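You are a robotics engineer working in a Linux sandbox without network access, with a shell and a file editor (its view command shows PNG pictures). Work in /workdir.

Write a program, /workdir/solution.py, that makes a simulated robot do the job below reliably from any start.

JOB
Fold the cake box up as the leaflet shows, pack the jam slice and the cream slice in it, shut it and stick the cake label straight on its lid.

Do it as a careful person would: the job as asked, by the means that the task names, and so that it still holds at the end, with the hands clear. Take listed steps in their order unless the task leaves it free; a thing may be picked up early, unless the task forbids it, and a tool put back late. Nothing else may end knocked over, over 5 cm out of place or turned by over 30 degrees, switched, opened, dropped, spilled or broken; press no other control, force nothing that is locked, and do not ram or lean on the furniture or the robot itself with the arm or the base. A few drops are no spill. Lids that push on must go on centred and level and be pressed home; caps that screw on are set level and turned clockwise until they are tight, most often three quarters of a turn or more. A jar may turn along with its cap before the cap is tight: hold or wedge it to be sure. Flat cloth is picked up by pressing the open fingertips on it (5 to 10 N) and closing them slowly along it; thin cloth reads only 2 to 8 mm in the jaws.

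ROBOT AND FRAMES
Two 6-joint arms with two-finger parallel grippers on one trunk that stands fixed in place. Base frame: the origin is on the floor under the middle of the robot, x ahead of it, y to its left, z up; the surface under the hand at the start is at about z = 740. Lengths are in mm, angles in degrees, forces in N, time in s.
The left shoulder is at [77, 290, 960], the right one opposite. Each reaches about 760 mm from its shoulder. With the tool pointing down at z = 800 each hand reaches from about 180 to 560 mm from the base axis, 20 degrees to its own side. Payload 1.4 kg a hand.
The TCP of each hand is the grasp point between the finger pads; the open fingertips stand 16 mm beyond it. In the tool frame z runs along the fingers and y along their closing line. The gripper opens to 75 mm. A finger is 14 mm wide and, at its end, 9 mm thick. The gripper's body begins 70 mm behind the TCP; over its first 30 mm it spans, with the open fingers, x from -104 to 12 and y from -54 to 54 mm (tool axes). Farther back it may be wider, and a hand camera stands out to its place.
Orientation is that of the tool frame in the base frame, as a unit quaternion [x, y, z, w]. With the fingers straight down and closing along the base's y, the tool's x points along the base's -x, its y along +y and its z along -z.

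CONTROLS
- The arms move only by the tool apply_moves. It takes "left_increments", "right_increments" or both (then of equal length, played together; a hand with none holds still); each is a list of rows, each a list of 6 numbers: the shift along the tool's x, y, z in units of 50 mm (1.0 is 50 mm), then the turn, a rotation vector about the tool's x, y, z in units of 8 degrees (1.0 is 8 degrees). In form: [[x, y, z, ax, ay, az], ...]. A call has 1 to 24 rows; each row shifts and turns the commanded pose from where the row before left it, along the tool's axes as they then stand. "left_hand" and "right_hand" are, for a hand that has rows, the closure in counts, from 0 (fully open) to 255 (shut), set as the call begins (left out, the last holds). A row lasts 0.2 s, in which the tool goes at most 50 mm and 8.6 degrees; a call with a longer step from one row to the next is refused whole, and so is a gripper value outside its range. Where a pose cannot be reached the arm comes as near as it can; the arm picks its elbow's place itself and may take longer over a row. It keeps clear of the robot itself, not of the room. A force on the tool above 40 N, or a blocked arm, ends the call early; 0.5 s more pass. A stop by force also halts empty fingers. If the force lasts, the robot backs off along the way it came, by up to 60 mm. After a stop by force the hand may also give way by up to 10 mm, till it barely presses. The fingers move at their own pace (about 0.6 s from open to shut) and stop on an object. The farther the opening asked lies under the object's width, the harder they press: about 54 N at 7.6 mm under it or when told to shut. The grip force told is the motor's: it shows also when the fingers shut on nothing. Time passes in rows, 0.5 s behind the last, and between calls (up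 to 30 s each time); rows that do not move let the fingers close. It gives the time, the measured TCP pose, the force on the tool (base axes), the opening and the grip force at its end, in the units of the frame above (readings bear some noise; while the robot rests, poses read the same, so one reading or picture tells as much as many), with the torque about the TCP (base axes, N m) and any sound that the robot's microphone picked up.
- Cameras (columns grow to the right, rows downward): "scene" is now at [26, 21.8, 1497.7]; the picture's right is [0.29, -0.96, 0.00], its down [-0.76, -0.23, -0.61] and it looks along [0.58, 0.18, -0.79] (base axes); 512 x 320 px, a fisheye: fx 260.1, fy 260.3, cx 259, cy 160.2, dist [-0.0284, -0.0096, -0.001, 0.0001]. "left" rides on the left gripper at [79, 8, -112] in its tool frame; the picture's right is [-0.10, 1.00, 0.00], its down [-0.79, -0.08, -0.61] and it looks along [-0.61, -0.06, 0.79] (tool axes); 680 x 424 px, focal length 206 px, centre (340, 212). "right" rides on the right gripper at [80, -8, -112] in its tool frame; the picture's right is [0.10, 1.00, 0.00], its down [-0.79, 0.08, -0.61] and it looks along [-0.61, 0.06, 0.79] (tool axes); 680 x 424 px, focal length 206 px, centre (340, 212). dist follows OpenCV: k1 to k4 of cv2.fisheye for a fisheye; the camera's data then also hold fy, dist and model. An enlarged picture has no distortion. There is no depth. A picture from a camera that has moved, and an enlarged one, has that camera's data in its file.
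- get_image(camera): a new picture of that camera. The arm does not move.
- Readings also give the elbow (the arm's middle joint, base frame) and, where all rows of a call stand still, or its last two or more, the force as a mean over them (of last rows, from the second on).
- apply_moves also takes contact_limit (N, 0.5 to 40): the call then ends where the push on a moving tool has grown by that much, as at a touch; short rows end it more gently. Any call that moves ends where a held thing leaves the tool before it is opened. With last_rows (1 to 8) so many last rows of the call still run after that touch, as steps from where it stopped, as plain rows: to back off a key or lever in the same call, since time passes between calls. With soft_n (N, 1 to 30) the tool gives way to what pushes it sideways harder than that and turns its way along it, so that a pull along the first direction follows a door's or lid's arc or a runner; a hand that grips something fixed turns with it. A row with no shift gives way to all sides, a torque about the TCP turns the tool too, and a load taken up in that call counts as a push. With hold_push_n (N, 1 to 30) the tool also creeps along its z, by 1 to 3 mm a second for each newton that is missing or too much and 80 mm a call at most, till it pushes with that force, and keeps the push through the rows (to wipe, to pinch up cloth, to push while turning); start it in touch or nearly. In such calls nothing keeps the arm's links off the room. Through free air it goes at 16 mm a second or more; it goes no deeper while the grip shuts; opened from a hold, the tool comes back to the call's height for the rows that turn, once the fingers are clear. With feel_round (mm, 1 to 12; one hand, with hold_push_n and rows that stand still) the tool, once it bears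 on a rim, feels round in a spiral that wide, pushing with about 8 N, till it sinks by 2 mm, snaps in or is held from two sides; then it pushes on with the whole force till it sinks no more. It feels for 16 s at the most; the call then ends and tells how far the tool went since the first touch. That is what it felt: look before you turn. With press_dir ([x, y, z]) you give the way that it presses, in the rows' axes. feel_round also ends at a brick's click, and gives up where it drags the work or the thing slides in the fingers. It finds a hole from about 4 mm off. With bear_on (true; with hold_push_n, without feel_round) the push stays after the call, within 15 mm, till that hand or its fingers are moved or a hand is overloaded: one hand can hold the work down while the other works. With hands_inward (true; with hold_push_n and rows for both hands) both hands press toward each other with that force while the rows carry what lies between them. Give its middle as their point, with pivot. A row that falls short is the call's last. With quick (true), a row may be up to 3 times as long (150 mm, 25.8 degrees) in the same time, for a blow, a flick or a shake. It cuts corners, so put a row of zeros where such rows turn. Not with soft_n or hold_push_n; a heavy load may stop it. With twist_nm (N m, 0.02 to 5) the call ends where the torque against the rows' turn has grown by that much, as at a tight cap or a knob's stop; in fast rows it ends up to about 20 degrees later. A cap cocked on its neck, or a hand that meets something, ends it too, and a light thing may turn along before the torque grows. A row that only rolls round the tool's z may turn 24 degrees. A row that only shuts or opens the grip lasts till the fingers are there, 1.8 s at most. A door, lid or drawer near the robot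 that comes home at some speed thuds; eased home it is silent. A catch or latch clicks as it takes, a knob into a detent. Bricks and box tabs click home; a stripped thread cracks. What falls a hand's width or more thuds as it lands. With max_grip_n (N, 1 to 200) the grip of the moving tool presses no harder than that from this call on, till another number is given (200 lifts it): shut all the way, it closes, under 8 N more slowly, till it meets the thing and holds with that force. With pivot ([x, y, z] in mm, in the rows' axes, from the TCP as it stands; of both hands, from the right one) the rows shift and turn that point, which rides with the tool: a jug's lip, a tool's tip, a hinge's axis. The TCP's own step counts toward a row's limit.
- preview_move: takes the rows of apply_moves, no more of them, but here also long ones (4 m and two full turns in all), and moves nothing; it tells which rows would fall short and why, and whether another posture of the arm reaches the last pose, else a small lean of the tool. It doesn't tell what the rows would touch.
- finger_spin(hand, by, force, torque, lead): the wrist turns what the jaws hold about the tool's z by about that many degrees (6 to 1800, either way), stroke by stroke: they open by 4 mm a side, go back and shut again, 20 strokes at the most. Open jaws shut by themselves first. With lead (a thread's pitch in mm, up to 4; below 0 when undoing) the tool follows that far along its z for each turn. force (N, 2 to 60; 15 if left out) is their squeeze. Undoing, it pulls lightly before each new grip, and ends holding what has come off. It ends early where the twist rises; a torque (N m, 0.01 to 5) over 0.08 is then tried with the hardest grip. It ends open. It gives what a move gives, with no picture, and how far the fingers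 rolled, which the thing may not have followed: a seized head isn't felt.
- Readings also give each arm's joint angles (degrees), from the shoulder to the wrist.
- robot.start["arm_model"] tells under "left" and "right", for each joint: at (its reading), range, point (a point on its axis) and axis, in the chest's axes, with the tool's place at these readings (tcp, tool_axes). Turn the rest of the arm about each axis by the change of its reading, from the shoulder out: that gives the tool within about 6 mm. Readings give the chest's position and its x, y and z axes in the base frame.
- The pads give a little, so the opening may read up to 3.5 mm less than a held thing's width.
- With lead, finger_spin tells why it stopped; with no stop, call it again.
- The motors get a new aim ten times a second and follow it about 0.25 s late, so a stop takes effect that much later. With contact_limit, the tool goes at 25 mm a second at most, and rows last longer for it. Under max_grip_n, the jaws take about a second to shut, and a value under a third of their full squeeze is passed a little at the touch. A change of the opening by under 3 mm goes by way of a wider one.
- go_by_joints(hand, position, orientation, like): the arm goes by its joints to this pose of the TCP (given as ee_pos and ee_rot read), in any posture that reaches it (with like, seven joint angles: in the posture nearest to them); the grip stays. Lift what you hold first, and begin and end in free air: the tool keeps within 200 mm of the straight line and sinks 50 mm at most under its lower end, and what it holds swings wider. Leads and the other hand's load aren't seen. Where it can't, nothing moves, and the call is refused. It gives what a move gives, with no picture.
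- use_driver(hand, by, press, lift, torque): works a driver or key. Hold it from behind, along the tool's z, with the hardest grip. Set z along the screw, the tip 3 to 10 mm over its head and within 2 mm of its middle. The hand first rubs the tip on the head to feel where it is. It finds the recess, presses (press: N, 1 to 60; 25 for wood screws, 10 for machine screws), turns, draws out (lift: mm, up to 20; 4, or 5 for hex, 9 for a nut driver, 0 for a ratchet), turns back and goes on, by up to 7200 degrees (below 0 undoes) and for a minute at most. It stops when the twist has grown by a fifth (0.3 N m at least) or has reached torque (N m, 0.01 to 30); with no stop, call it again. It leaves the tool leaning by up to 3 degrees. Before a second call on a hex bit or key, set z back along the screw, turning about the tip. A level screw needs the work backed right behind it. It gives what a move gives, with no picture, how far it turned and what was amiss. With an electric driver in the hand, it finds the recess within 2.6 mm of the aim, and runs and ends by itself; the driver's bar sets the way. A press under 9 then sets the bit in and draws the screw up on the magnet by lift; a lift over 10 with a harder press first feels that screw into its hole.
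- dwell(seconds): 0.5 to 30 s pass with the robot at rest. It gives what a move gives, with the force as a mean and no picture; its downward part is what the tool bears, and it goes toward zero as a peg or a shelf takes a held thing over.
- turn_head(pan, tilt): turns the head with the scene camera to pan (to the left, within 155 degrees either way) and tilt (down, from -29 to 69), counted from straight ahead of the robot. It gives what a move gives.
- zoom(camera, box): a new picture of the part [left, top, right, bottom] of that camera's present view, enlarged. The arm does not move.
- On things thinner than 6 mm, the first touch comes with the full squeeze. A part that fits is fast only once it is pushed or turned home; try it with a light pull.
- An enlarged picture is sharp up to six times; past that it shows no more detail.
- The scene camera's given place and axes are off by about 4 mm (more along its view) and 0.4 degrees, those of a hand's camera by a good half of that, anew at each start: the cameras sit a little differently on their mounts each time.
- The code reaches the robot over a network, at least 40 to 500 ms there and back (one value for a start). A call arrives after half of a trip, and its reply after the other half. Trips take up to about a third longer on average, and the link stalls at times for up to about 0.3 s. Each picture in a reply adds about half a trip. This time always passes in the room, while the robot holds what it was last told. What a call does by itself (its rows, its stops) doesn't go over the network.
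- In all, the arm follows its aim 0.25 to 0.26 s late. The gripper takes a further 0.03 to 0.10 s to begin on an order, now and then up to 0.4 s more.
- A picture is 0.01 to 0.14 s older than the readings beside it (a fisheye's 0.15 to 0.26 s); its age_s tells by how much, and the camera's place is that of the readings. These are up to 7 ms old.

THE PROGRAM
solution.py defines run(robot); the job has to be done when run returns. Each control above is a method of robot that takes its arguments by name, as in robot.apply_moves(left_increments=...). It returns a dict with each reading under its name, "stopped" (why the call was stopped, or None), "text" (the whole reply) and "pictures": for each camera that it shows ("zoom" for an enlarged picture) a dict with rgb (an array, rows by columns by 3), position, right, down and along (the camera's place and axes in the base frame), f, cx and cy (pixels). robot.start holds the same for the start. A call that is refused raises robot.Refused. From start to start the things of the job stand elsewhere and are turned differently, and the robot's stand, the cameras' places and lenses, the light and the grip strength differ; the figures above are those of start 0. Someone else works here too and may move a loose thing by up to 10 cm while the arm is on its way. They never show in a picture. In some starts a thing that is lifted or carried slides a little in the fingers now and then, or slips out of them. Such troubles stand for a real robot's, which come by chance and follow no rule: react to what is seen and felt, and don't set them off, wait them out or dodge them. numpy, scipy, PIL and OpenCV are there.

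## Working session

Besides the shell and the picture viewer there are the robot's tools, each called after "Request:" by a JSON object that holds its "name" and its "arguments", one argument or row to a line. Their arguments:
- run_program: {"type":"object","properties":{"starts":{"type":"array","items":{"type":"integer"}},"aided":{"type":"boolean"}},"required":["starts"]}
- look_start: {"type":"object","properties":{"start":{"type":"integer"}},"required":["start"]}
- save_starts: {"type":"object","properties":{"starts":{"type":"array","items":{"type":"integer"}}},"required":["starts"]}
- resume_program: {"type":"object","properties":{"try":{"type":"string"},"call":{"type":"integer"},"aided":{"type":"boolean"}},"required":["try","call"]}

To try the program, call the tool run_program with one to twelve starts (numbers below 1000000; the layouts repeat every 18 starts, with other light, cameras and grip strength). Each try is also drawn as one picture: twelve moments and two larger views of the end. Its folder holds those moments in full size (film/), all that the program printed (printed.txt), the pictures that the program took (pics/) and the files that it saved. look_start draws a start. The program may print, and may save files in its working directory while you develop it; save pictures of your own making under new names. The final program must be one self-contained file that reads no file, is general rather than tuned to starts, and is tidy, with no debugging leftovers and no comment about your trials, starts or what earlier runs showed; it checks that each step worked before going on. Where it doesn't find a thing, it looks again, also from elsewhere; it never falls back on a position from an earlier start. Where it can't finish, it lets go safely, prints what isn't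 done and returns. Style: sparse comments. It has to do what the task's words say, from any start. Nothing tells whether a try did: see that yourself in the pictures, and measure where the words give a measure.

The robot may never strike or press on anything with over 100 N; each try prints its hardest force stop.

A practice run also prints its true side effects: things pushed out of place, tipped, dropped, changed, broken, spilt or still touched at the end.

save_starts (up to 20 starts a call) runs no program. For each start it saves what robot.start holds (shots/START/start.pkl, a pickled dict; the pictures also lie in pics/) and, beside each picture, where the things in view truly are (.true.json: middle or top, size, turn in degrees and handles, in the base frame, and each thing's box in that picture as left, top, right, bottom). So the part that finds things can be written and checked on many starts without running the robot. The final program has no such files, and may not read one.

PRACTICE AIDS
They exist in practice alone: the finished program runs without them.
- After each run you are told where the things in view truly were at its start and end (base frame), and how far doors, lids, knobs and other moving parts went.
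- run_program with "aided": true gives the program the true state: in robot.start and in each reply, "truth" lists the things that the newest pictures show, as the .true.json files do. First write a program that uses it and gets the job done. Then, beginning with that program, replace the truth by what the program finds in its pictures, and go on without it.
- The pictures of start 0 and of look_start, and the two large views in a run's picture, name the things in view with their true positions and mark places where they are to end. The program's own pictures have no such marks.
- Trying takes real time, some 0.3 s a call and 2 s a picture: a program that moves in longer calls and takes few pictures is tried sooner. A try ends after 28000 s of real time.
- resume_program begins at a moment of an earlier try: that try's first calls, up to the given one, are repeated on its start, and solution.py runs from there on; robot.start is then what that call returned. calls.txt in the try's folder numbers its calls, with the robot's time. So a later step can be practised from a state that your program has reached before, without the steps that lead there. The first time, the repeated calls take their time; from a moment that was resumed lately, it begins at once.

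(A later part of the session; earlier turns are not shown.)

```bash
cd /workdir && ls && ls dev
```

```text
__pycache__
dev
mk.sh
mont.py
pics
res.sh
runs
shots
solution.py
start0
v.sh
cal.py
cal1.py
cal2.py
cal3.py
calD.pkl
card.py
coll1.py
coll2.py
coll3.py
coll4.py
coll5.py
collD.pkl
collM.pkl
collS.pkl
collx.npy
deck1.py
e1.py
e10.py
e11.py
e12.py
e13.py
e14.py
e15.py
e16.py
e17.py
e18.py
e19.py
e2.py
e20.py
e21.py
e22.py
e23.py
e24.py
e25.py
e26.py
e27.py
e28.py
e29.py
e3.py
e30.py
e31.py
e32.py
e33.py
e34.py
e35.py
e36.py
e37.py
e38.py
e39.py
e4.py
e40.py
e41.py
e42.py
e5.py
e6.py
e7.py
e8.py
e9.py
fake.py
geo.py
geo2.py
ha.py
hl.py
hs.py
kin.py
kp.py
kp2.py
label0.py
lay.py
lib0.py
lib1.py
lib2.py
lid.py
off.py
rect.py
s1.py
s2.py
s3.py
sup.py
t_hold.py
vis0.py
x0.py
x1.py
x2.py
x3.py
x4.py
```

```bash
cd /workdir && cat dev/lib2.py && cat dev/card.py
```

```text
import numpy as np, cv2, time, pickle, re
from scipy.spatial.transform import Rotation as Rot
np.set_printoptions(precision=1, suppress=True, linewidth=200)
RESUME=None
HANDS=('left','right')
def V(*a): return np.array(a,float)
def norm(v): return float(np.sqrt(np.dot(v,v)))
def unit(v):
    v=np.asarray(v,float); return v/norm(v)
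def cross(a,b): return np.array([a[1]*b[2]-a[2]*b[1],a[2]*b[0]-a[0]*b[2],a[0]*b[1]-a[1]*b[0]])
def expm(w): return cv2.Rodrigues(np.radians(np.asarray(w,float)))[0]
def logm(R): return np.degrees(Rot.from_matrix(R).as_rotvec())
def rot(axis,deg): return expm(unit(axis)*deg)
def sind(a): return np.sin(np.radians(a))
def cosd(a): return np.cos(np.radians(a))
X,Y,Z=np.eye(3)
DOWN=np.diag([-1.,1,-1])
def frame(z,x):
    z=unit(z); x=unit(np.asarray(x,float)-z*np.dot(x,z)); return np.column_stack([x,cross(z,x),z])
def tip(p,R,off=(0,0,16),F=None): return (np.asarray(p,float)-R@V(*off),R,F,off)
JP=V([60,300,919],[80,300,960],[80,300,1224],[325,300,1284],[364.5,300,1210],[325,300,1174.7])
JA=V([0,0,-1],[0,1,0],[0,1,0],[0,1,0],[1,0,0],[0,0,1])
Q0=V(0,0,90,90,90,0); QLO=V(-148,-88,2,-88,2,-118); QHI=V(173,118,175,88,178,118)
KP=V(80,80,80,10,10,10)
def fk(h,q):
    m=V(1,1 if h=='left' else -1,1); pts=np.vstack([JP,(281,300,1043.7)])*m; ax=JA*(m if h=='left' else -m); R=DOWN
    for j in range(6):
        Q=expm(ax[j]*(q[j]-Q0[j])); o=pts[j].copy()
        pts[j:]=(pts[j:]-o)@Q.T+o; ax[j:]=ax[j:]@Q.T; R=Q@R
    p=pts[6]
    return p,R,np.vstack([np.cross(ax,p-pts[:6]).T,ax.T]),pts[:6]
def ik(h,p,R,q=None):
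    q=V(10,35,90,50,90,10) if q is None else np.array(q,float)
    for _ in range(40):
        p0,R0,J,_=fk(h,q); e=np.r_[p-p0,200*np.radians(logm(R@R0.T))]; J[3:]*=200
        if np.abs(e).max()<.02: break
        d=np.degrees(np.linalg.solve(J.T@J+4*np.eye(6),J.T@e)); q=np.clip(q+d*min(1,20/np.abs(d).max()),QLO,QHI)
    return q,norm(e)
def joints(r,h): return np.delete(V(*r[h+'_joint angles']),2)
def proj(c,P):
    d=np.asarray(P,float)-c['position']; x,y,z=d@c['right'],d@c['down'],d@c['along']
    if c.get('model')=='fisheye':
        r=np.hypot(x,y)+1e-9; t=np.arctan2(r,z); k=c['dist']; td=t*(1+k[0]*t**2+k[1]*t**4+k[2]*t**6+k[3]*t**8)
        return np.stack([c['cx']+c['f']*td*x/r,c['cy']+c['fy']*td*y/r],-1)
    return np.stack([c['cx']+c['f']*x/z,c['cy']+c['f']*y/z],-1)
STD=('clock','left_','right_','chest','head pan','left joints','right joints')
class Bot:
    strict=True
    def __init__(s,robot):
        s.r=robot; s.last=s.reply=robot.start; s.n=0; s.log={}; s.mem={}; s.hist=[]
        s.off={h:np.zeros(6) for h in HANDS}
        s.cmd={h:s.read(h) for h in HANDS}; s.aim=dict(s.cmd)
        if RESUME:
            s.n,s.log=RESUME[0],pickle.loads(bytes.fromhex(RESUME[1])); s.cmd,s.aim,s.off,s.mem=pickle.loads(s.log[s.n])
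    def call(s,name,**kw):
        r=getattr(s.r,name)(**kw); s.n+=1
        if 'left_ee_pos' in r: s.last=r
        s.reply=r
        ex=[l for l in r['text'].split('\n') if not l.startswith(STD) and l!='taken' and 'times; it has' not in l]
        if 'commanded pose is now the measured' in r['text']: s.cmd={h:s.read(h) for h in HANDS}
        elif 'out of reach' in r['text']: s.cmd.update({h:s.read(h) for h in HANDS if h+'_increments' in kw})
        ex=[l[:200] for l in ex if not l.startswith('stops so far')]
        if ex: print(f'  [{s.n}]',ex)
        s.hist.append((s.n,name,kw,dict(s.cmd),{k:v for k,v in r.items() if k not in('pictures',)},{k:{a:b for a,b in v.items() if a!='rgb'} for k,v in r.get('pictures',{}).items()}))
        s.save()
        return r
    def dump(s):
        pickle.dump(s.hist,open('hist.pkl','wb')); pickle.dump(s.log,open('state.pkl','wb'))
    def save(s):
        s.log[s.n]=pickle.dumps((s.cmd,s.aim,s.off,s.mem))
    def read(s,h):
        return np.array(s.last[h+'_ee_pos']),Rot.from_quat(s.last[h+'_ee_rot']).as_matrix()
    def q(s,h): return joints(s.last,h)
    def shift(s,h,sign,p,R,F=None,off=(0,0,16)):
        q,_=ik(h,p,R,s.q(h)); a,A,J,_=fk(h,q); dq=sign*s.off[h]
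        if F is not None: dq=dq+np.degrees(J.T@np.r_[F,cross(R@V(*off),F)]/1000/KP)
        b,B=fk(h,q+dq)[:2]
        return p+b-a,B@A.T@R
    def pose(s,h): return s.shift(h,1,*s.read(h))
    def at(s,h,off=(0,0,16)):
        p,R=s.pose(h); return p+R@V(*off)
    def path(s,left=None,right=None,step=48,turn=8.5,hold=0,raw=False,**kw):
        """way points per hand; a bare number among them sets the length of the rows from there on"""
        T={}; pace={}
        for h,way in zip(HANDS,(left,right)):
            for w in way or ():
                if np.isscalar(w): pace[len(T.get(h,()))]=w
                else: T.setdefault(h,[]).append(w)
        if not raw:
            if hasattr(type(s.r),'physical'): s.r.physical(s.aim,T,kw)
            for h,t in T.items(): s.aim[h]=t[-1]
            T={h:[s.shift(h,-1,*w) for w in t] for h,t in T.items()}
        poses={h:[s.cmd[h]] for h in T}
        for k in range(max(map(len,T.values()))):
            step=pace.get(k,step); legs={h:(*poses[h][-1],*t[min(k,len(t)-1)]) for h,t in T.items()}
            n=int(max(max(norm(p-p0)/step,norm(logm(R0.T@R))/turn) for p0,R0,p,R in legs.values()))+1
            for h,(p0,R0,p,R) in legs.items(): poses[h]+=[(p0+(p-p0)*i/n,R0@expm(logm(R0.T@R)*i/n)) for i in range(1,n+1)]
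        poses={h:t+t[-1:]*hold for h,t in poses.items()}; N=len(poses[h])-1
        for i in range(0,N,24):
            part={h:t[i:i+25] for h,t in poses.items()}; s.cmd.update({h:t[-1] for h,t in part.items()}); before=dict(s.cmd)
            r=s.call('apply_moves',**{h+'_increments':[[*map(float,R0.T@(p-p0)/50),*map(float,logm(R0.T@R)/8)] for (p0,R0),(p,R) in zip(t,t[1:])] for h,t in part.items()},**kw)
            if 'left the tool' in r['text']:
                done=i+int(re.search(r'row (\d+)',r['text'])[1])
                return s.path(**{h:poses[h][min(done,N):] if h in T else [before[h]] for h in HANDS},raw=True,**kw)
            if r['stopped'] or 'out of reach' in r['text']: raise RuntimeError('cut short')
        return s.last
    def move(s,left=None,right=None,**kw):
        return s.path(None if left is None else [left],None if right is None else [right],**kw)
    def still(s,hands,n=1,**kw):
        return s.call('apply_moves',**{h+'_increments':[[0.]*6]*n for h in hands},**kw)
    def grip(s,h,gap,n=1,**kw):
        return s.still([h],n,**{h+'_hand':int(round(np.clip(255*(1-gap/75),0,255)))},**kw)
    def settle(s,*hands,n=2,tol=.7):
        for _ in range(n):
            T={}
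            for h in hands:
                p,R=s.pose(h); dp=s.aim[h][0]-p; w=logm(s.aim[h][1]@R.T)
                if norm(dp)>tol or norm(w)>tol: T[h]=(s.cmd[h][0]+dp,expm(w)@s.cmd[h][1])
            if not T: break
            s.move(**T,raw=True)
    def expect(s,*touch,**A): s.mem.setdefault('A',{}).update(A); s.mem['touch']=touch
    def local(s,p): return s.mem['B'].T@(p-s.mem['O']) if 'O' in s.mem else p
    def show(s,tag='',hands=HANDS,off=(0,0,16)):
        for h in hands:
            p,R=s.read(h); pc,Rc=s.cmd[h]; B=s.mem.get('B',np.eye(3)); Rt=B.T@s.pose(h)[1]
            print(f'[{s.n}]',tag,h[0],s.local(s.at(h,off)),'lean',np.degrees(np.arctan2(-Rt[:2,2],-Rt[2,2])),'err',B.T@(p-pc),B.T@logm(R@Rc.T),'F',B.T@V(*s.last[h+'_force']),'q',np.round(s.q(h)).astype(int),'gap',s.last[h+'_finger_gap'],s.last[h+'_gripper_force'])
    def pic(s,cam): return s.call('get_image',camera=cam)['pictures'][cam]
    def zoom(s,cam,c,P,half):
        u,v=proj(c,P); H,W=c['rgb'].shape[:2]
        u=np.clip(u,half,W-half); v=np.clip(v,half,H-half)
        return s.call('zoom',camera=cam,box=[int(u-half),int(v-half),int(u+half),int(v+half)])['pictures']['zoom']
    def truth(s):
        return {t['name'].replace('cake box ',''):t for t in s.reply.get('truth',[])}
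    def angles(s,tag=''):
        T=s.truth(); b=T.get('cake box',{})
        print(f'[{s.n}]',tag,b.get('centre'),b.get('yaw'),b.get('tilt'),{''.join(w[0] for w in n.split()):int(t['now']) for n,t in sorted(T.items()) if 'now' in t})
def run(robot):
    b=Bot(robot)
    try: main(b)
    finally: b.dump()
def mirror(half): return half+[(-u,v) for u,v in half[::-1]]
def panel_table():
    notch=[(10.5*sind(a),-98+10.5*cosd(a)) for a in(0,45,90)]
    corner=[(51.3+22*cosd(a),212.1+22*sind(a)) for a in(0,30,60,90)]
    ear=[(83.3,48.6),(121,48.6),(125.2,53),(125.2,81),(100,95.5),(83.3,97)]
    wing=[(77.3,100.5),(84,101.6),(90.7,104.1),(100.7,111.6),(121.4,138.3),(121.4,167.8),(77.3,182.6)]
    T={'base':(None,None,None,mirror([(85.6,-46),(85.6,46)])),
       'fw':('base',(0,-46),(0,-1),mirror(notch+[(83.3,-98),(83.3,-46)])),
       'bw':('base',(0,46),(0,1),mirror([(83.3,46),(83.3,98)])),
       'l':('bw',(0,98),(0,1),mirror([(77.3,98),(77.3,187.6)])),
       'tf':('l',(0,187.6),(0,1),mirror([(73.3,187.6)]+corner))}
    for n,s in(('r',1),('l',-1)):
        for name,parent,u,poly in(('fe','fw',83.3,[(u,-v) for u,v in ear]),('be','bw',83.3,ear),('lw','l',77.3,wing),
                ('ow','base',85.6,[(85.6,-47),(137.9,-47),(137.9,47),(85.6,47)]),
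                ('wt',n+'ow',137.9,[(137.9,-44.2),(142.6,-44),(142.6,44),(137.9,44.2)]),
                ('iw',n+'wt',142.6,[(142.6,-44),(193.3,-41.2),(193.3,41.2),(142.6,44)])):
            T[n+name]=(parent,(s*u,0),(s,0),[(s*a,c) for a,c in poly])
    return T
PANELS=panel_table()
def fold(A):
    """turn and shift of every panel in the box's frame, for the hinge angles A"""
    F={}
    for name,(parent,at,out,_) in PANELS.items():
        if parent is None: F[name]=(np.eye(3),Z*.75); continue
        R,t=F[parent]; Q=expm(V(out[1],-out[0],0)*A.get(name,0)); h=V(*at,0); F[name]=(R@Q,t+R@(h-Q@h))
    return F
```

```bash
cd /workdir && cat dev/s1.py
```

```text
SIDE={'right':1,'left':-1}; OTHER={'left':'right','right':'left'}
def where(b):
    t=b.truth()['cake box']; O=V(*t['centre'][:2],740)
    if 'd' not in b.mem: b.mem['d']=(b.mem['O']-O,b.mem['B']@rot(Z,-t['yaw']))
    O=O+b.mem['d'][0]; B=b.mem['d'][1]@rot(Z,t['yaw']); b.mem.update(O=O,B=B)
    return O,B,lambda u,v,z:O+B@V(u,v,z)
def ang(b,*names):
    T={''.join(w[0] for w in n.split()):t['now'] for n,t in b.truth().items() if 'now' in t}
    K=b.mem.setdefault('ang',{}); K.update(T)
    return [K.get(n,0)+(0 if n in T else .001) for n in names]
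def load(b,h,I=(0,0,16)):
    q=ik(h,*b.read(h),b.q(h))[0]; qc=ik(h,*b.cmd[h],q)[0]; p,R,J,_=fk(h,q); w=np.linalg.solve(J.T,KP*np.radians(qc-q)*1000)
    return w[:3],w[3:]-cross(R@V(*I),w[:3])
def st(b,t,h,I,*names):
    c=b.truth().get('cake box',{}); print(b.n,int(b.last['clock']),t,*[f'{n}={a:.0f}'+'?'*(abs(a*10-round(a*10))>.005) for n,a in zip(names,ang(b,*names))],'|',*[int(x) for x in c.get('centre',())[:2]],c.get('yaw'),c.get('tilt') or '',np.round(b.local(b.at(h,I))).astype(int),np.round(b.mem['B'].T@load(b,h,I)[0]).astype(int))
def cnt(gap): return int(round(255*(1-gap/75)))
def go(b,h,*way,gap=None,**kw):
    if gap is not None: kw[h+'_hand']=cnt(gap)
    return b.path(**{h:way},**kw)
def park(b,*hs): b.move(**{h:(V(260,-SIDE[h]*300,930),DOWN) for h in hs})
def pin(b,h,P,R,N,I):
    go(b,h,tip(P+Z*70,R,I),35,tip(P+Z*6,R,I),gap=0); b.settle(h,n=1)
    go(b,h,15,tip(P,R,I,-Z*4),tip(P,R,I,-Z*N)); b.mem['pin',h]=(P,R,I)
def unpin(b,h,up=80):
    P,R,I=b.mem['pin',h]; go(b,h,25,tip(P,R,I,-Z*3),tip(P+Z*8,R,I),45,tip(P+Z*up,R,I))
def arcfn(H,o,cam):
    R0=frame(-Z,cam); ax=cross(Z,o); I=(0,-8*np.sign(R0[:,1]@o),16)
    def f(a,r,dz=0,lean=-3,P=0,N=0,F=0):
        d=o*cosd(a)+Z*sind(a); n=Z*cosd(a)-o*sind(a)
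        return tip(H+d*r+Z*dz,rot(ax,lean)@R0,I,-d*P-Z*N+n*F)
    f.I=I
    return f
def lift(b,h,f,L,top=45,P=5):
    go(b,h,f(0,L+8,65),35,f(0,L+8,5),gap=0); b.settle(h)
    go(b,h,8,f(0,L+8,0,-3,0,5),f(0,L,0,-3,3,5),*[f(0,L,0,-3,P+1,4)]*2,5,*[f(a,L,0,-3,P) for a in(6,12,20,30,45) if a<=top])
def shift_slice(b,name,to,yaw2,h='left'):
    t=b.truth()[name]; P=V(*t['centre'][:2],745)+b.mem.get('d',[0])[0]; yaw=(t['yaw']+135)%180-135
    R=rot(Z,yaw)@DOWN; R2=rot(Z,yaw2)@DOWN; Q=V(*to,745)
    go(b,h,tip(P+Z*70,R),tip(P+Z*30,R),gap=75); b.settle(h,n=1); go(b,h,15,tip(P,R)); b.grip(h,0,1,max_grip_n=8)
    go(b,h,35,tip(P+Z*50,R),tip(Q+Z*50,R2),tip(Q+Z*8,R2),tip(Q,R2),hold=1); b.grip(h,75,1,max_grip_n=200); go(b,h,tip(Q+Z*80,R2))
def sideflap(b,h,v=-18):
    O,B,W=where(b); U,Vv=B[:,0],B[:,1]; s=SIDE[h]; g=OTHER[h]; nm=[h[0]+n for n in('ow','wt','iw')]; b.expect(*nm)
    b.move(**{h:tip(W(s*215,v,110),frame(-Z,-Vv)),g:tip(W(s*20,v,110),rot(Vv,-s*30)@frame(-Z,-Vv))})
    pin(b,g,W(s*100,v,1.5),rot(Vv,-s*48)@frame(-Z,-Vv),11,(0,8*s,16))
    f=arcfn(W(s*138,v,0),s*U,-Vv); lift(b,h,f,55.3,top=20)
    for way in(((30,55,-3,0,3),(38,55,-3,0,1.5,0,.5),(40,52,0,30,0,0,.5),(42,47,0,52,0,0,.5)),((42,34,0,52,1),(44,18,0,52,1.5)),((60,19,0,52,-1,0,1.5),(80,22,0,50,-1.5,0,2.5)),
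               ((100,25,0,46,-1.5,0,3),(120,27,0,42,-1.5,0,3)),((140,27,0,42,-1,0,4),(155,25,0,42,0,0,6))):
        go(b,h,8,*[f(*p) for p in way]); st(b,way[-1][0],h,f.I,*nm)
    go(b,h,15,f(140,28,0,42),f(110,32,0,38),f(70,45,0,30),30,f(65,90,0,20)); b.expect(**{nm[1]:78,nm[2]:4}); unpin(b,g); st(b,'flap',h,f.I,*nm)
def wing(b,h,v=148,top=161,r=34):
    O,B,W=where(b); U,Vv=B[:,0],B[:,1]; s=SIDE[h]; g=OTHER[h]; nm=(h[0]+'lw','l'); b.expect(nm[0]); R=rot(Vv,-s*35)@rot(U,12)@frame(-Z,-Vv); f=arcfn(W(s*77.3,v,0),s*U,-Vv)
    b.move(**{h:f(0,52,70),g:tip(W(-s*5,v-25,80),R)})
    pin(b,g,W(s*4,v-25,1.5),R,12,(0,8*s,16)); lift(b,h,f,44.1,P=5)
    go(b,h,8,*[f(*p) for p in((60,44,-3,0,3,0,1),(75,44,-8,8,1,0,2),(95,r,0,20,1,0,2),(120,r,0,30,0,0,2),(145,r,0,33,0,0,3),(top-3,r,2,33,0,3))]); st(b,top,h,f.I,*nm)
    N=3
    for _ in range(4):
        e=b.at(h,f.I)[2]-O[2]-1.5-r*sind(top)
        if e<1: break
        N+=1+.3*e; go(b,h,8,f(top-3,r,2,33,0,N),hold=1); st(b,N,h,f.I,*nm)
    go(b,h,15,f(130,r,0,30),f(85,r+3,0,20),30,f(75,75,0,10)); b.expect(**{nm[0]:90}); unpin(b,g); st(b,'wing',h,f.I,*nm)
def carry(b,h,s,O2,yaw2,n=8):
    O,B,W=where(b); yaw=np.degrees(np.arctan2(B[1,0],B[0,0])); L=frame(-Z,-Y); G=V(s*141,0,28); b.expect('riw','liw')
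    def f(t,dz=0):
        Bt=rot(Z,yaw+(yaw2-yaw)*t); return tip(O+(V(*O2,740)-O)*t+Bt@G+Z*dz,Bt@L)
    go(b,h,f(0,44),f(0,32),gap=45); b.settle(h,n=1); go(b,h,15,f(0)); b.grip(h,0,1,max_grip_n=20); b.mem.update(O=V(*O2,740),B=rot(Z,yaw2)); b.expect(*PANELS)
    go(b,h,35,*[f(t/n) for t in range(1,n+1)],turn=7,hold=1); b.grip(h,45,1,max_grip_n=200); b.expect(); go(b,h,f(1,55)); st(b,'carried',h,(0,0,16))
def front(b):
    O,B,W=where(b); U,Vv=B[:,0],B[:,1]; h='right'; nm=('fw','lfe','rfe'); f=arcfn(W(-22,-46,0),-Vv,-U); R=rot(U,-35)@frame(-Z,-U); b.expect('fw')
    b.move(left=tip(W(-22,40,100),R),right=f(0,60,90))
    pin(b,'left',W(-22,22,1.5),R,16,(0,8,16)); lift(b,h,f,52,P=7); go(b,h,8,f(60,52,-3,0,4,0,1),f(75,52,-6,8,2,0,2)); st(b,75,h,f.I,*nm)
    go(b,h,15,f(50,56,0,10),f(35,62,0,10),30,f(50,100,0,10)); b.expect(fw=42); unpin(b,'left'); st(b,'front',h,f.I,*nm)
def front2(b,u=-32,a0=40):
    O,B,W=where(b); U,Vv=B[:,0],B[:,1]; h='right'; nm=('fw','lfe','rfe','bw','l'); f=arcfn(W(u,-46,0),-Vv,-U); R=rot(U,-9)@frame(-Z,-U); b.expect('fw')
    over=[tip(W(u-30,v,z),rot(Vv,-12)@R) for v,z in((120,170),(40,165))]; b.path(left=[*over,tip(W(u,14,105),R)],right=[f(a0-12,75,10,48)])
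    pin(b,'left',W(u,24,1.5),R,16,(0,8,16)); st(b,'pin','left',(0,8,16),*nm)
    go(b,h,15,f(a0-12,52,0,48),8,f(a0,44,0,48,0,0,1),*[f(*p) for p in((65,41,0,48,0,0,3),(95,40,0,48,0,0,5),(120,40,0,48,0,0,6))]); st(b,120,h,f.I,*nm)
    go(b,h,8,*[f(*p) for p in((145,40,0,46,0,0,7),(170,40,6,44,0,8),(170,40,6,44,0,14))],hold=2); st(b,168,h,f.I,*nm)
    go(b,h,15,f(160,40,6,44,0,5),f(130,40,0,46),f(85,42,0,46),30,f(75,80,0,40)); b.expect(fw=88,lfe=-36,rfe=-36); unpin(b,'left',105); go(b,'left',*over[::-1]); st(b,'front',h,f.I,*nm)
def back(b):
    O,B,W=where(b); U,Vv=B[:,0],B[:,1]; nm=('fw','bw','l','tf','rbe'); h='left'; I=(0,0,16)
    g=arcfn(W(-22,187.6,0),Vv,-U); R=lambda lean:rot(U,lean)@frame(-Z,-U); b.expect('tf')
    b.move(left=g(0,55,65),right=tip(W(-22,-10,85),R(20)))
    pin(b,'right',W(-22,138,1.5),R(35),16,(0,-8,16)); lift(b,h,g,46.4,P=7)
    go(b,h,8,*[g(*p) for p in((60,46,-2,0,4,0,1),(75,46,-6,8,2,0,3),(95,37,0,20,1,0,5),(110,35,0,30,0,0,6))]); st(b,110,h,g.I,*nm)
    go(b,h,12,g(80,38,0,25),g(45,44,0,25),25,g(40,80,5,25)); unpin(b,'right'); b.expect(tf=58)
    P0,R0,I0=W(-26,-16,1.5),R(33),(0,-8,16); pin(b,'right',P0,R0,18,I0); b.expect('tf','l')
    e=lambda a:Vv*cosd(a)+Z*sind(a)
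    def z(be,th,ps,P=0,Ft=0,d=22): return tip(W(-22,46,.7)+52*e(be)+89.6*e(th)+d*e(ps),rot(U,ps-90)@rot(Vv,-15)@frame(-Z,-U),F=-P*e(th)+Ft*e(th+90))
    def both(way,step=18,**kw):
        T=[z(*p) for p in way]; b.path(left=[step,*T],right=[tip(P0,R0,I0,-Z*18-Vv*(t[2]@Vv)*.5) for t in T],turn=7,**kw); b.expect('tf','l',bw=min(way[-1][0],162),l=way[-1][1]-way[-1][0],tf=way[-1][2]-way[-1][1]); st(b,way[-1],h,I,*nm)
    go(b,h,z(0,0,58,d=62),gap=24); b.settle(h,n=1); go(b,h,15,z(0,0,58)); b.grip(h,0,1,max_grip_n=35); st(b,'grip',h,I,*nm)
    for way in(((15,22,60,-2,1),(35,47,72,-2,1),(58,70,88,-2,1),(78,88,96,-1,1)),((65,65,82,-1,0),(45,35,55,0,-1),(35,12,36,2,-1)),((48,2,36,5),),((65,0,45,6),(90,8,55,7,-1),(112,22,66,8,-1)),((135,40,74,9,-1),(155,50,78,11,-1))): both(way)
    both(((170,56,80,17,-1),),hold=2)
    both(((155,50,80,7),(135,40,84,4),(112,22,92,2),(95,4,100,2))); b.grip(h,30,1,max_grip_n=200); go(b,h,z(92,15,92,d=65)); b.expect(bw=88,l=-58,tf=50,lbe=-36,rbe=-36); unpin(b,'right'); st(b,'back',h,I,*nm)
def holder(b,h,u=30,v=-8,lean=24,N=11):
    O,B,W=where(b); U,Vv=B[:,0],B[:,1]; s=SIDE[h]; b.expect()
    pin(b,h,W(s*u,v,1.5),rot(Vv,s*lean)@rot(U,21)@frame(-Z,-Vv),N,(0,-8*s,16))
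def clamp(b,h,u=141,z=24,gap=30,v=-8,N=3,lean=10):
    O,B,W=where(b); U,Vv=B[:,0],B[:,1]; s=SIDE[h]; R=rot(U,15)@frame(-Z,-Vv); P=W(s*u,v,z); b.expect(h[0]+'iw',h[0]+'ow',h[0]+'wt')
    go(b,h,tip(P+Z*65,R),tip(P+Z*36,R),gap=gap); b.settle(h,n=1); go(b,h,15,tip(P,R))
    b.grip(h,0,1,max_grip_n=25); Q=rot(Vv,s*lean); go(b,h,tip(P-Z*z+Q@Z*z,Q@R,F=-Z*N)); b.mem['clamp',h]=(P,R,gap)
def unclamp(b,h):
    P,R,gap=b.mem['clamp',h]; b.expect(h[0]+'iw',h[0]+'ow',h[0]+'wt'); go(b,h,tip(P,R)); b.grip(h,gap,1,max_grip_n=200); go(b,h,tip(P+Z*70,R))
def ear(b,h,t,top=152,a0=-38):
    O,B,W=where(b); U,Vv=B[:,0],B[:,1]; s=SIDE[h]; nm=('fw',h[0]+'fe') if t<0 else('bw',h[0]+'be',h[0]+'lw','l'); I=(0,0,16)
    def e(a,up=0,yaw=None,r=33,z=26,N=0,lean=28):
        P=W(s*83.3,t*46,z+.7)+(s*U*cosd(a)-t*Vv*sind(a))*r
        y=a if yaw is None else yaw; o=s*U*cosd(y)-t*Vv*sind(y); R=rot(cross(Z,o),lean if t>0 else -11)@frame(-Z,t*o)
        return tip(P-R[:,2]*up,R,F=-Z*N)
    k,gap=(dict(yaw=20,r=34),46) if t<0 else(dict(yaw=-10,lean=33,r=33),38); b.expect(**{nm[0]:92,nm[1]:a0})
    go(b,h,e(a0,up=65,**k),e(a0,up=32,**k),gap=gap); b.settle(h,n=1); go(b,h,15,e(a0,**k)); b.expect(*nm[:2]); st(b,'at',h,I,*nm)
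    if t<0: go(b,h,10,e(a0/2,yaw=20),e(20),gap=26)
    else: go(b,h,10,e(a0/2,yaw=-6),e(0),e(12),gap=20)
    b.grip(h,0,1,max_grip_n=8); st(b,'grip',h,I,*nm)
    go(b,h,12,*[e(a,N=1.5) for a in(45,90,120,top)]); st(b,top,h,I,*nm); go(b,h,15,e(120),e(88))
    b.grip(h,24,1,max_grip_n=200); b.expect(*nm[:2],**{nm[0]:90,nm[1]:82}); go(b,h,20,e(86,up=60)); st(b,'ear',h,I,*nm)
def side(b,h,held=False,then=None):
    O,B,W=where(b); U,Vv=B[:,0],B[:,1]; s=SIDE[h]; nm=('fw','bw')+tuple(h[0]+n for n in('fe','be','ow','wt','iw'))
    def f(u,z,lean,gap,P=0,N=0): return tip(W(s*u,-4,z),rot(Vv,s*lean)@rot(U,22)@frame(-Z,-Vv),(0,-s*gap/2,16),-s*U*P-Z*N)
    I=(0,-s*37.5,16); b.expect(*nm[4:])
    def p(al,lean,up=0):
        Q=rot(Vv,-s*lean); return tip(W(s*(85.6+53*cosd(al)),-8,53*sind(al))+Q@Z*(24+up),Q@rot(U,15)@frame(-Z,-Vv))
    if not held:
        go(b,h,p(0,-6,65),p(0,-6,36),gap=30); b.settle(h,n=1); go(b,h,15,p(0,-6)); b.grip(h,0,1,max_grip_n=25)
    b.expect(*nm[2:]); go(b,h,12,p(0,0),p(20,5),p(40,10),p(58,12)); st(b,'pull',h,(0,0,16),*nm); go(b,h,15,p(40,12),p(25,12)); b.grip(h,30,1,max_grip_n=200)
    go(b,h,25,p(25,0,25),f(172,75,0,75)); go(b,h,25,f(170,50,0,75),gap=75)
    if then: then(); O,B,W=where(b); U,Vv=B[:,0],B[:,1]; b.expect(*nm[2:])
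    go(b,h,25,f(150,8,0,75)); st(b,'free',h,I,*nm)
    def a(al,P): return f(86.3+52.3*cosd(al),52.3*sind(al)-11,0,75,P,-1)
    go(b,h,7,a(22,0),a(22,4),a(40,4),a(58,3),a(75,2)); st(b,75,h,I,*nm)
    go(b,h,8,f(92,42,0,75,1),f(88,42,20,75),f(88,43,45,75)); st(b,'tilt',h,I,*nm)
    go(b,h,f(88,43,45,40),gap=40,hold=1); go(b,h,8,f(88,40,0,40,0,1),f(88,26,0,40,0,2),f(88,3,0,40,0,4),hold=1); st(b,'down',h,(0,-s*20,16),*nm); n0=b.n
    for gap in(28,18,11):
        go(b,h,4,f(87,3,0,gap,0,2),gap=gap,hold=2); st(b,gap,h,(0,-s*gap/2,16),*nm)
    for force in(5,8,3):
        if any('click' in e[4]['text'] for e in b.hist if e[0]>n0): break
        go(b,h,5,f(87,13,0,11),gap=11); b.grip(h,0,1,max_grip_n=force); st(b,'pinch',h,(0,-s*3,16),*nm); print('   gap',b.last[h+'_finger_gap'],b.last[h+'_gripper_force'])
        go(b,h,4,f(86.5,3,0,6,0,8+force),hold=6); st(b,'slide',h,(0,-s*3,16),*nm); go(b,h,f(86.5,3,0,6,0,1))
    b.grip(h,18,1,max_grip_n=200); b.expect(*nm[2:],**{n:90 for n in nm[2:]}); go(b,h,20,f(92,40,0,18),40,f(92,90,0,18)); st(b,'side',h,I,*nm)
def aside(b,h): go(b,h,(V(320,-SIDE[h]*230,900),DOWN))
```

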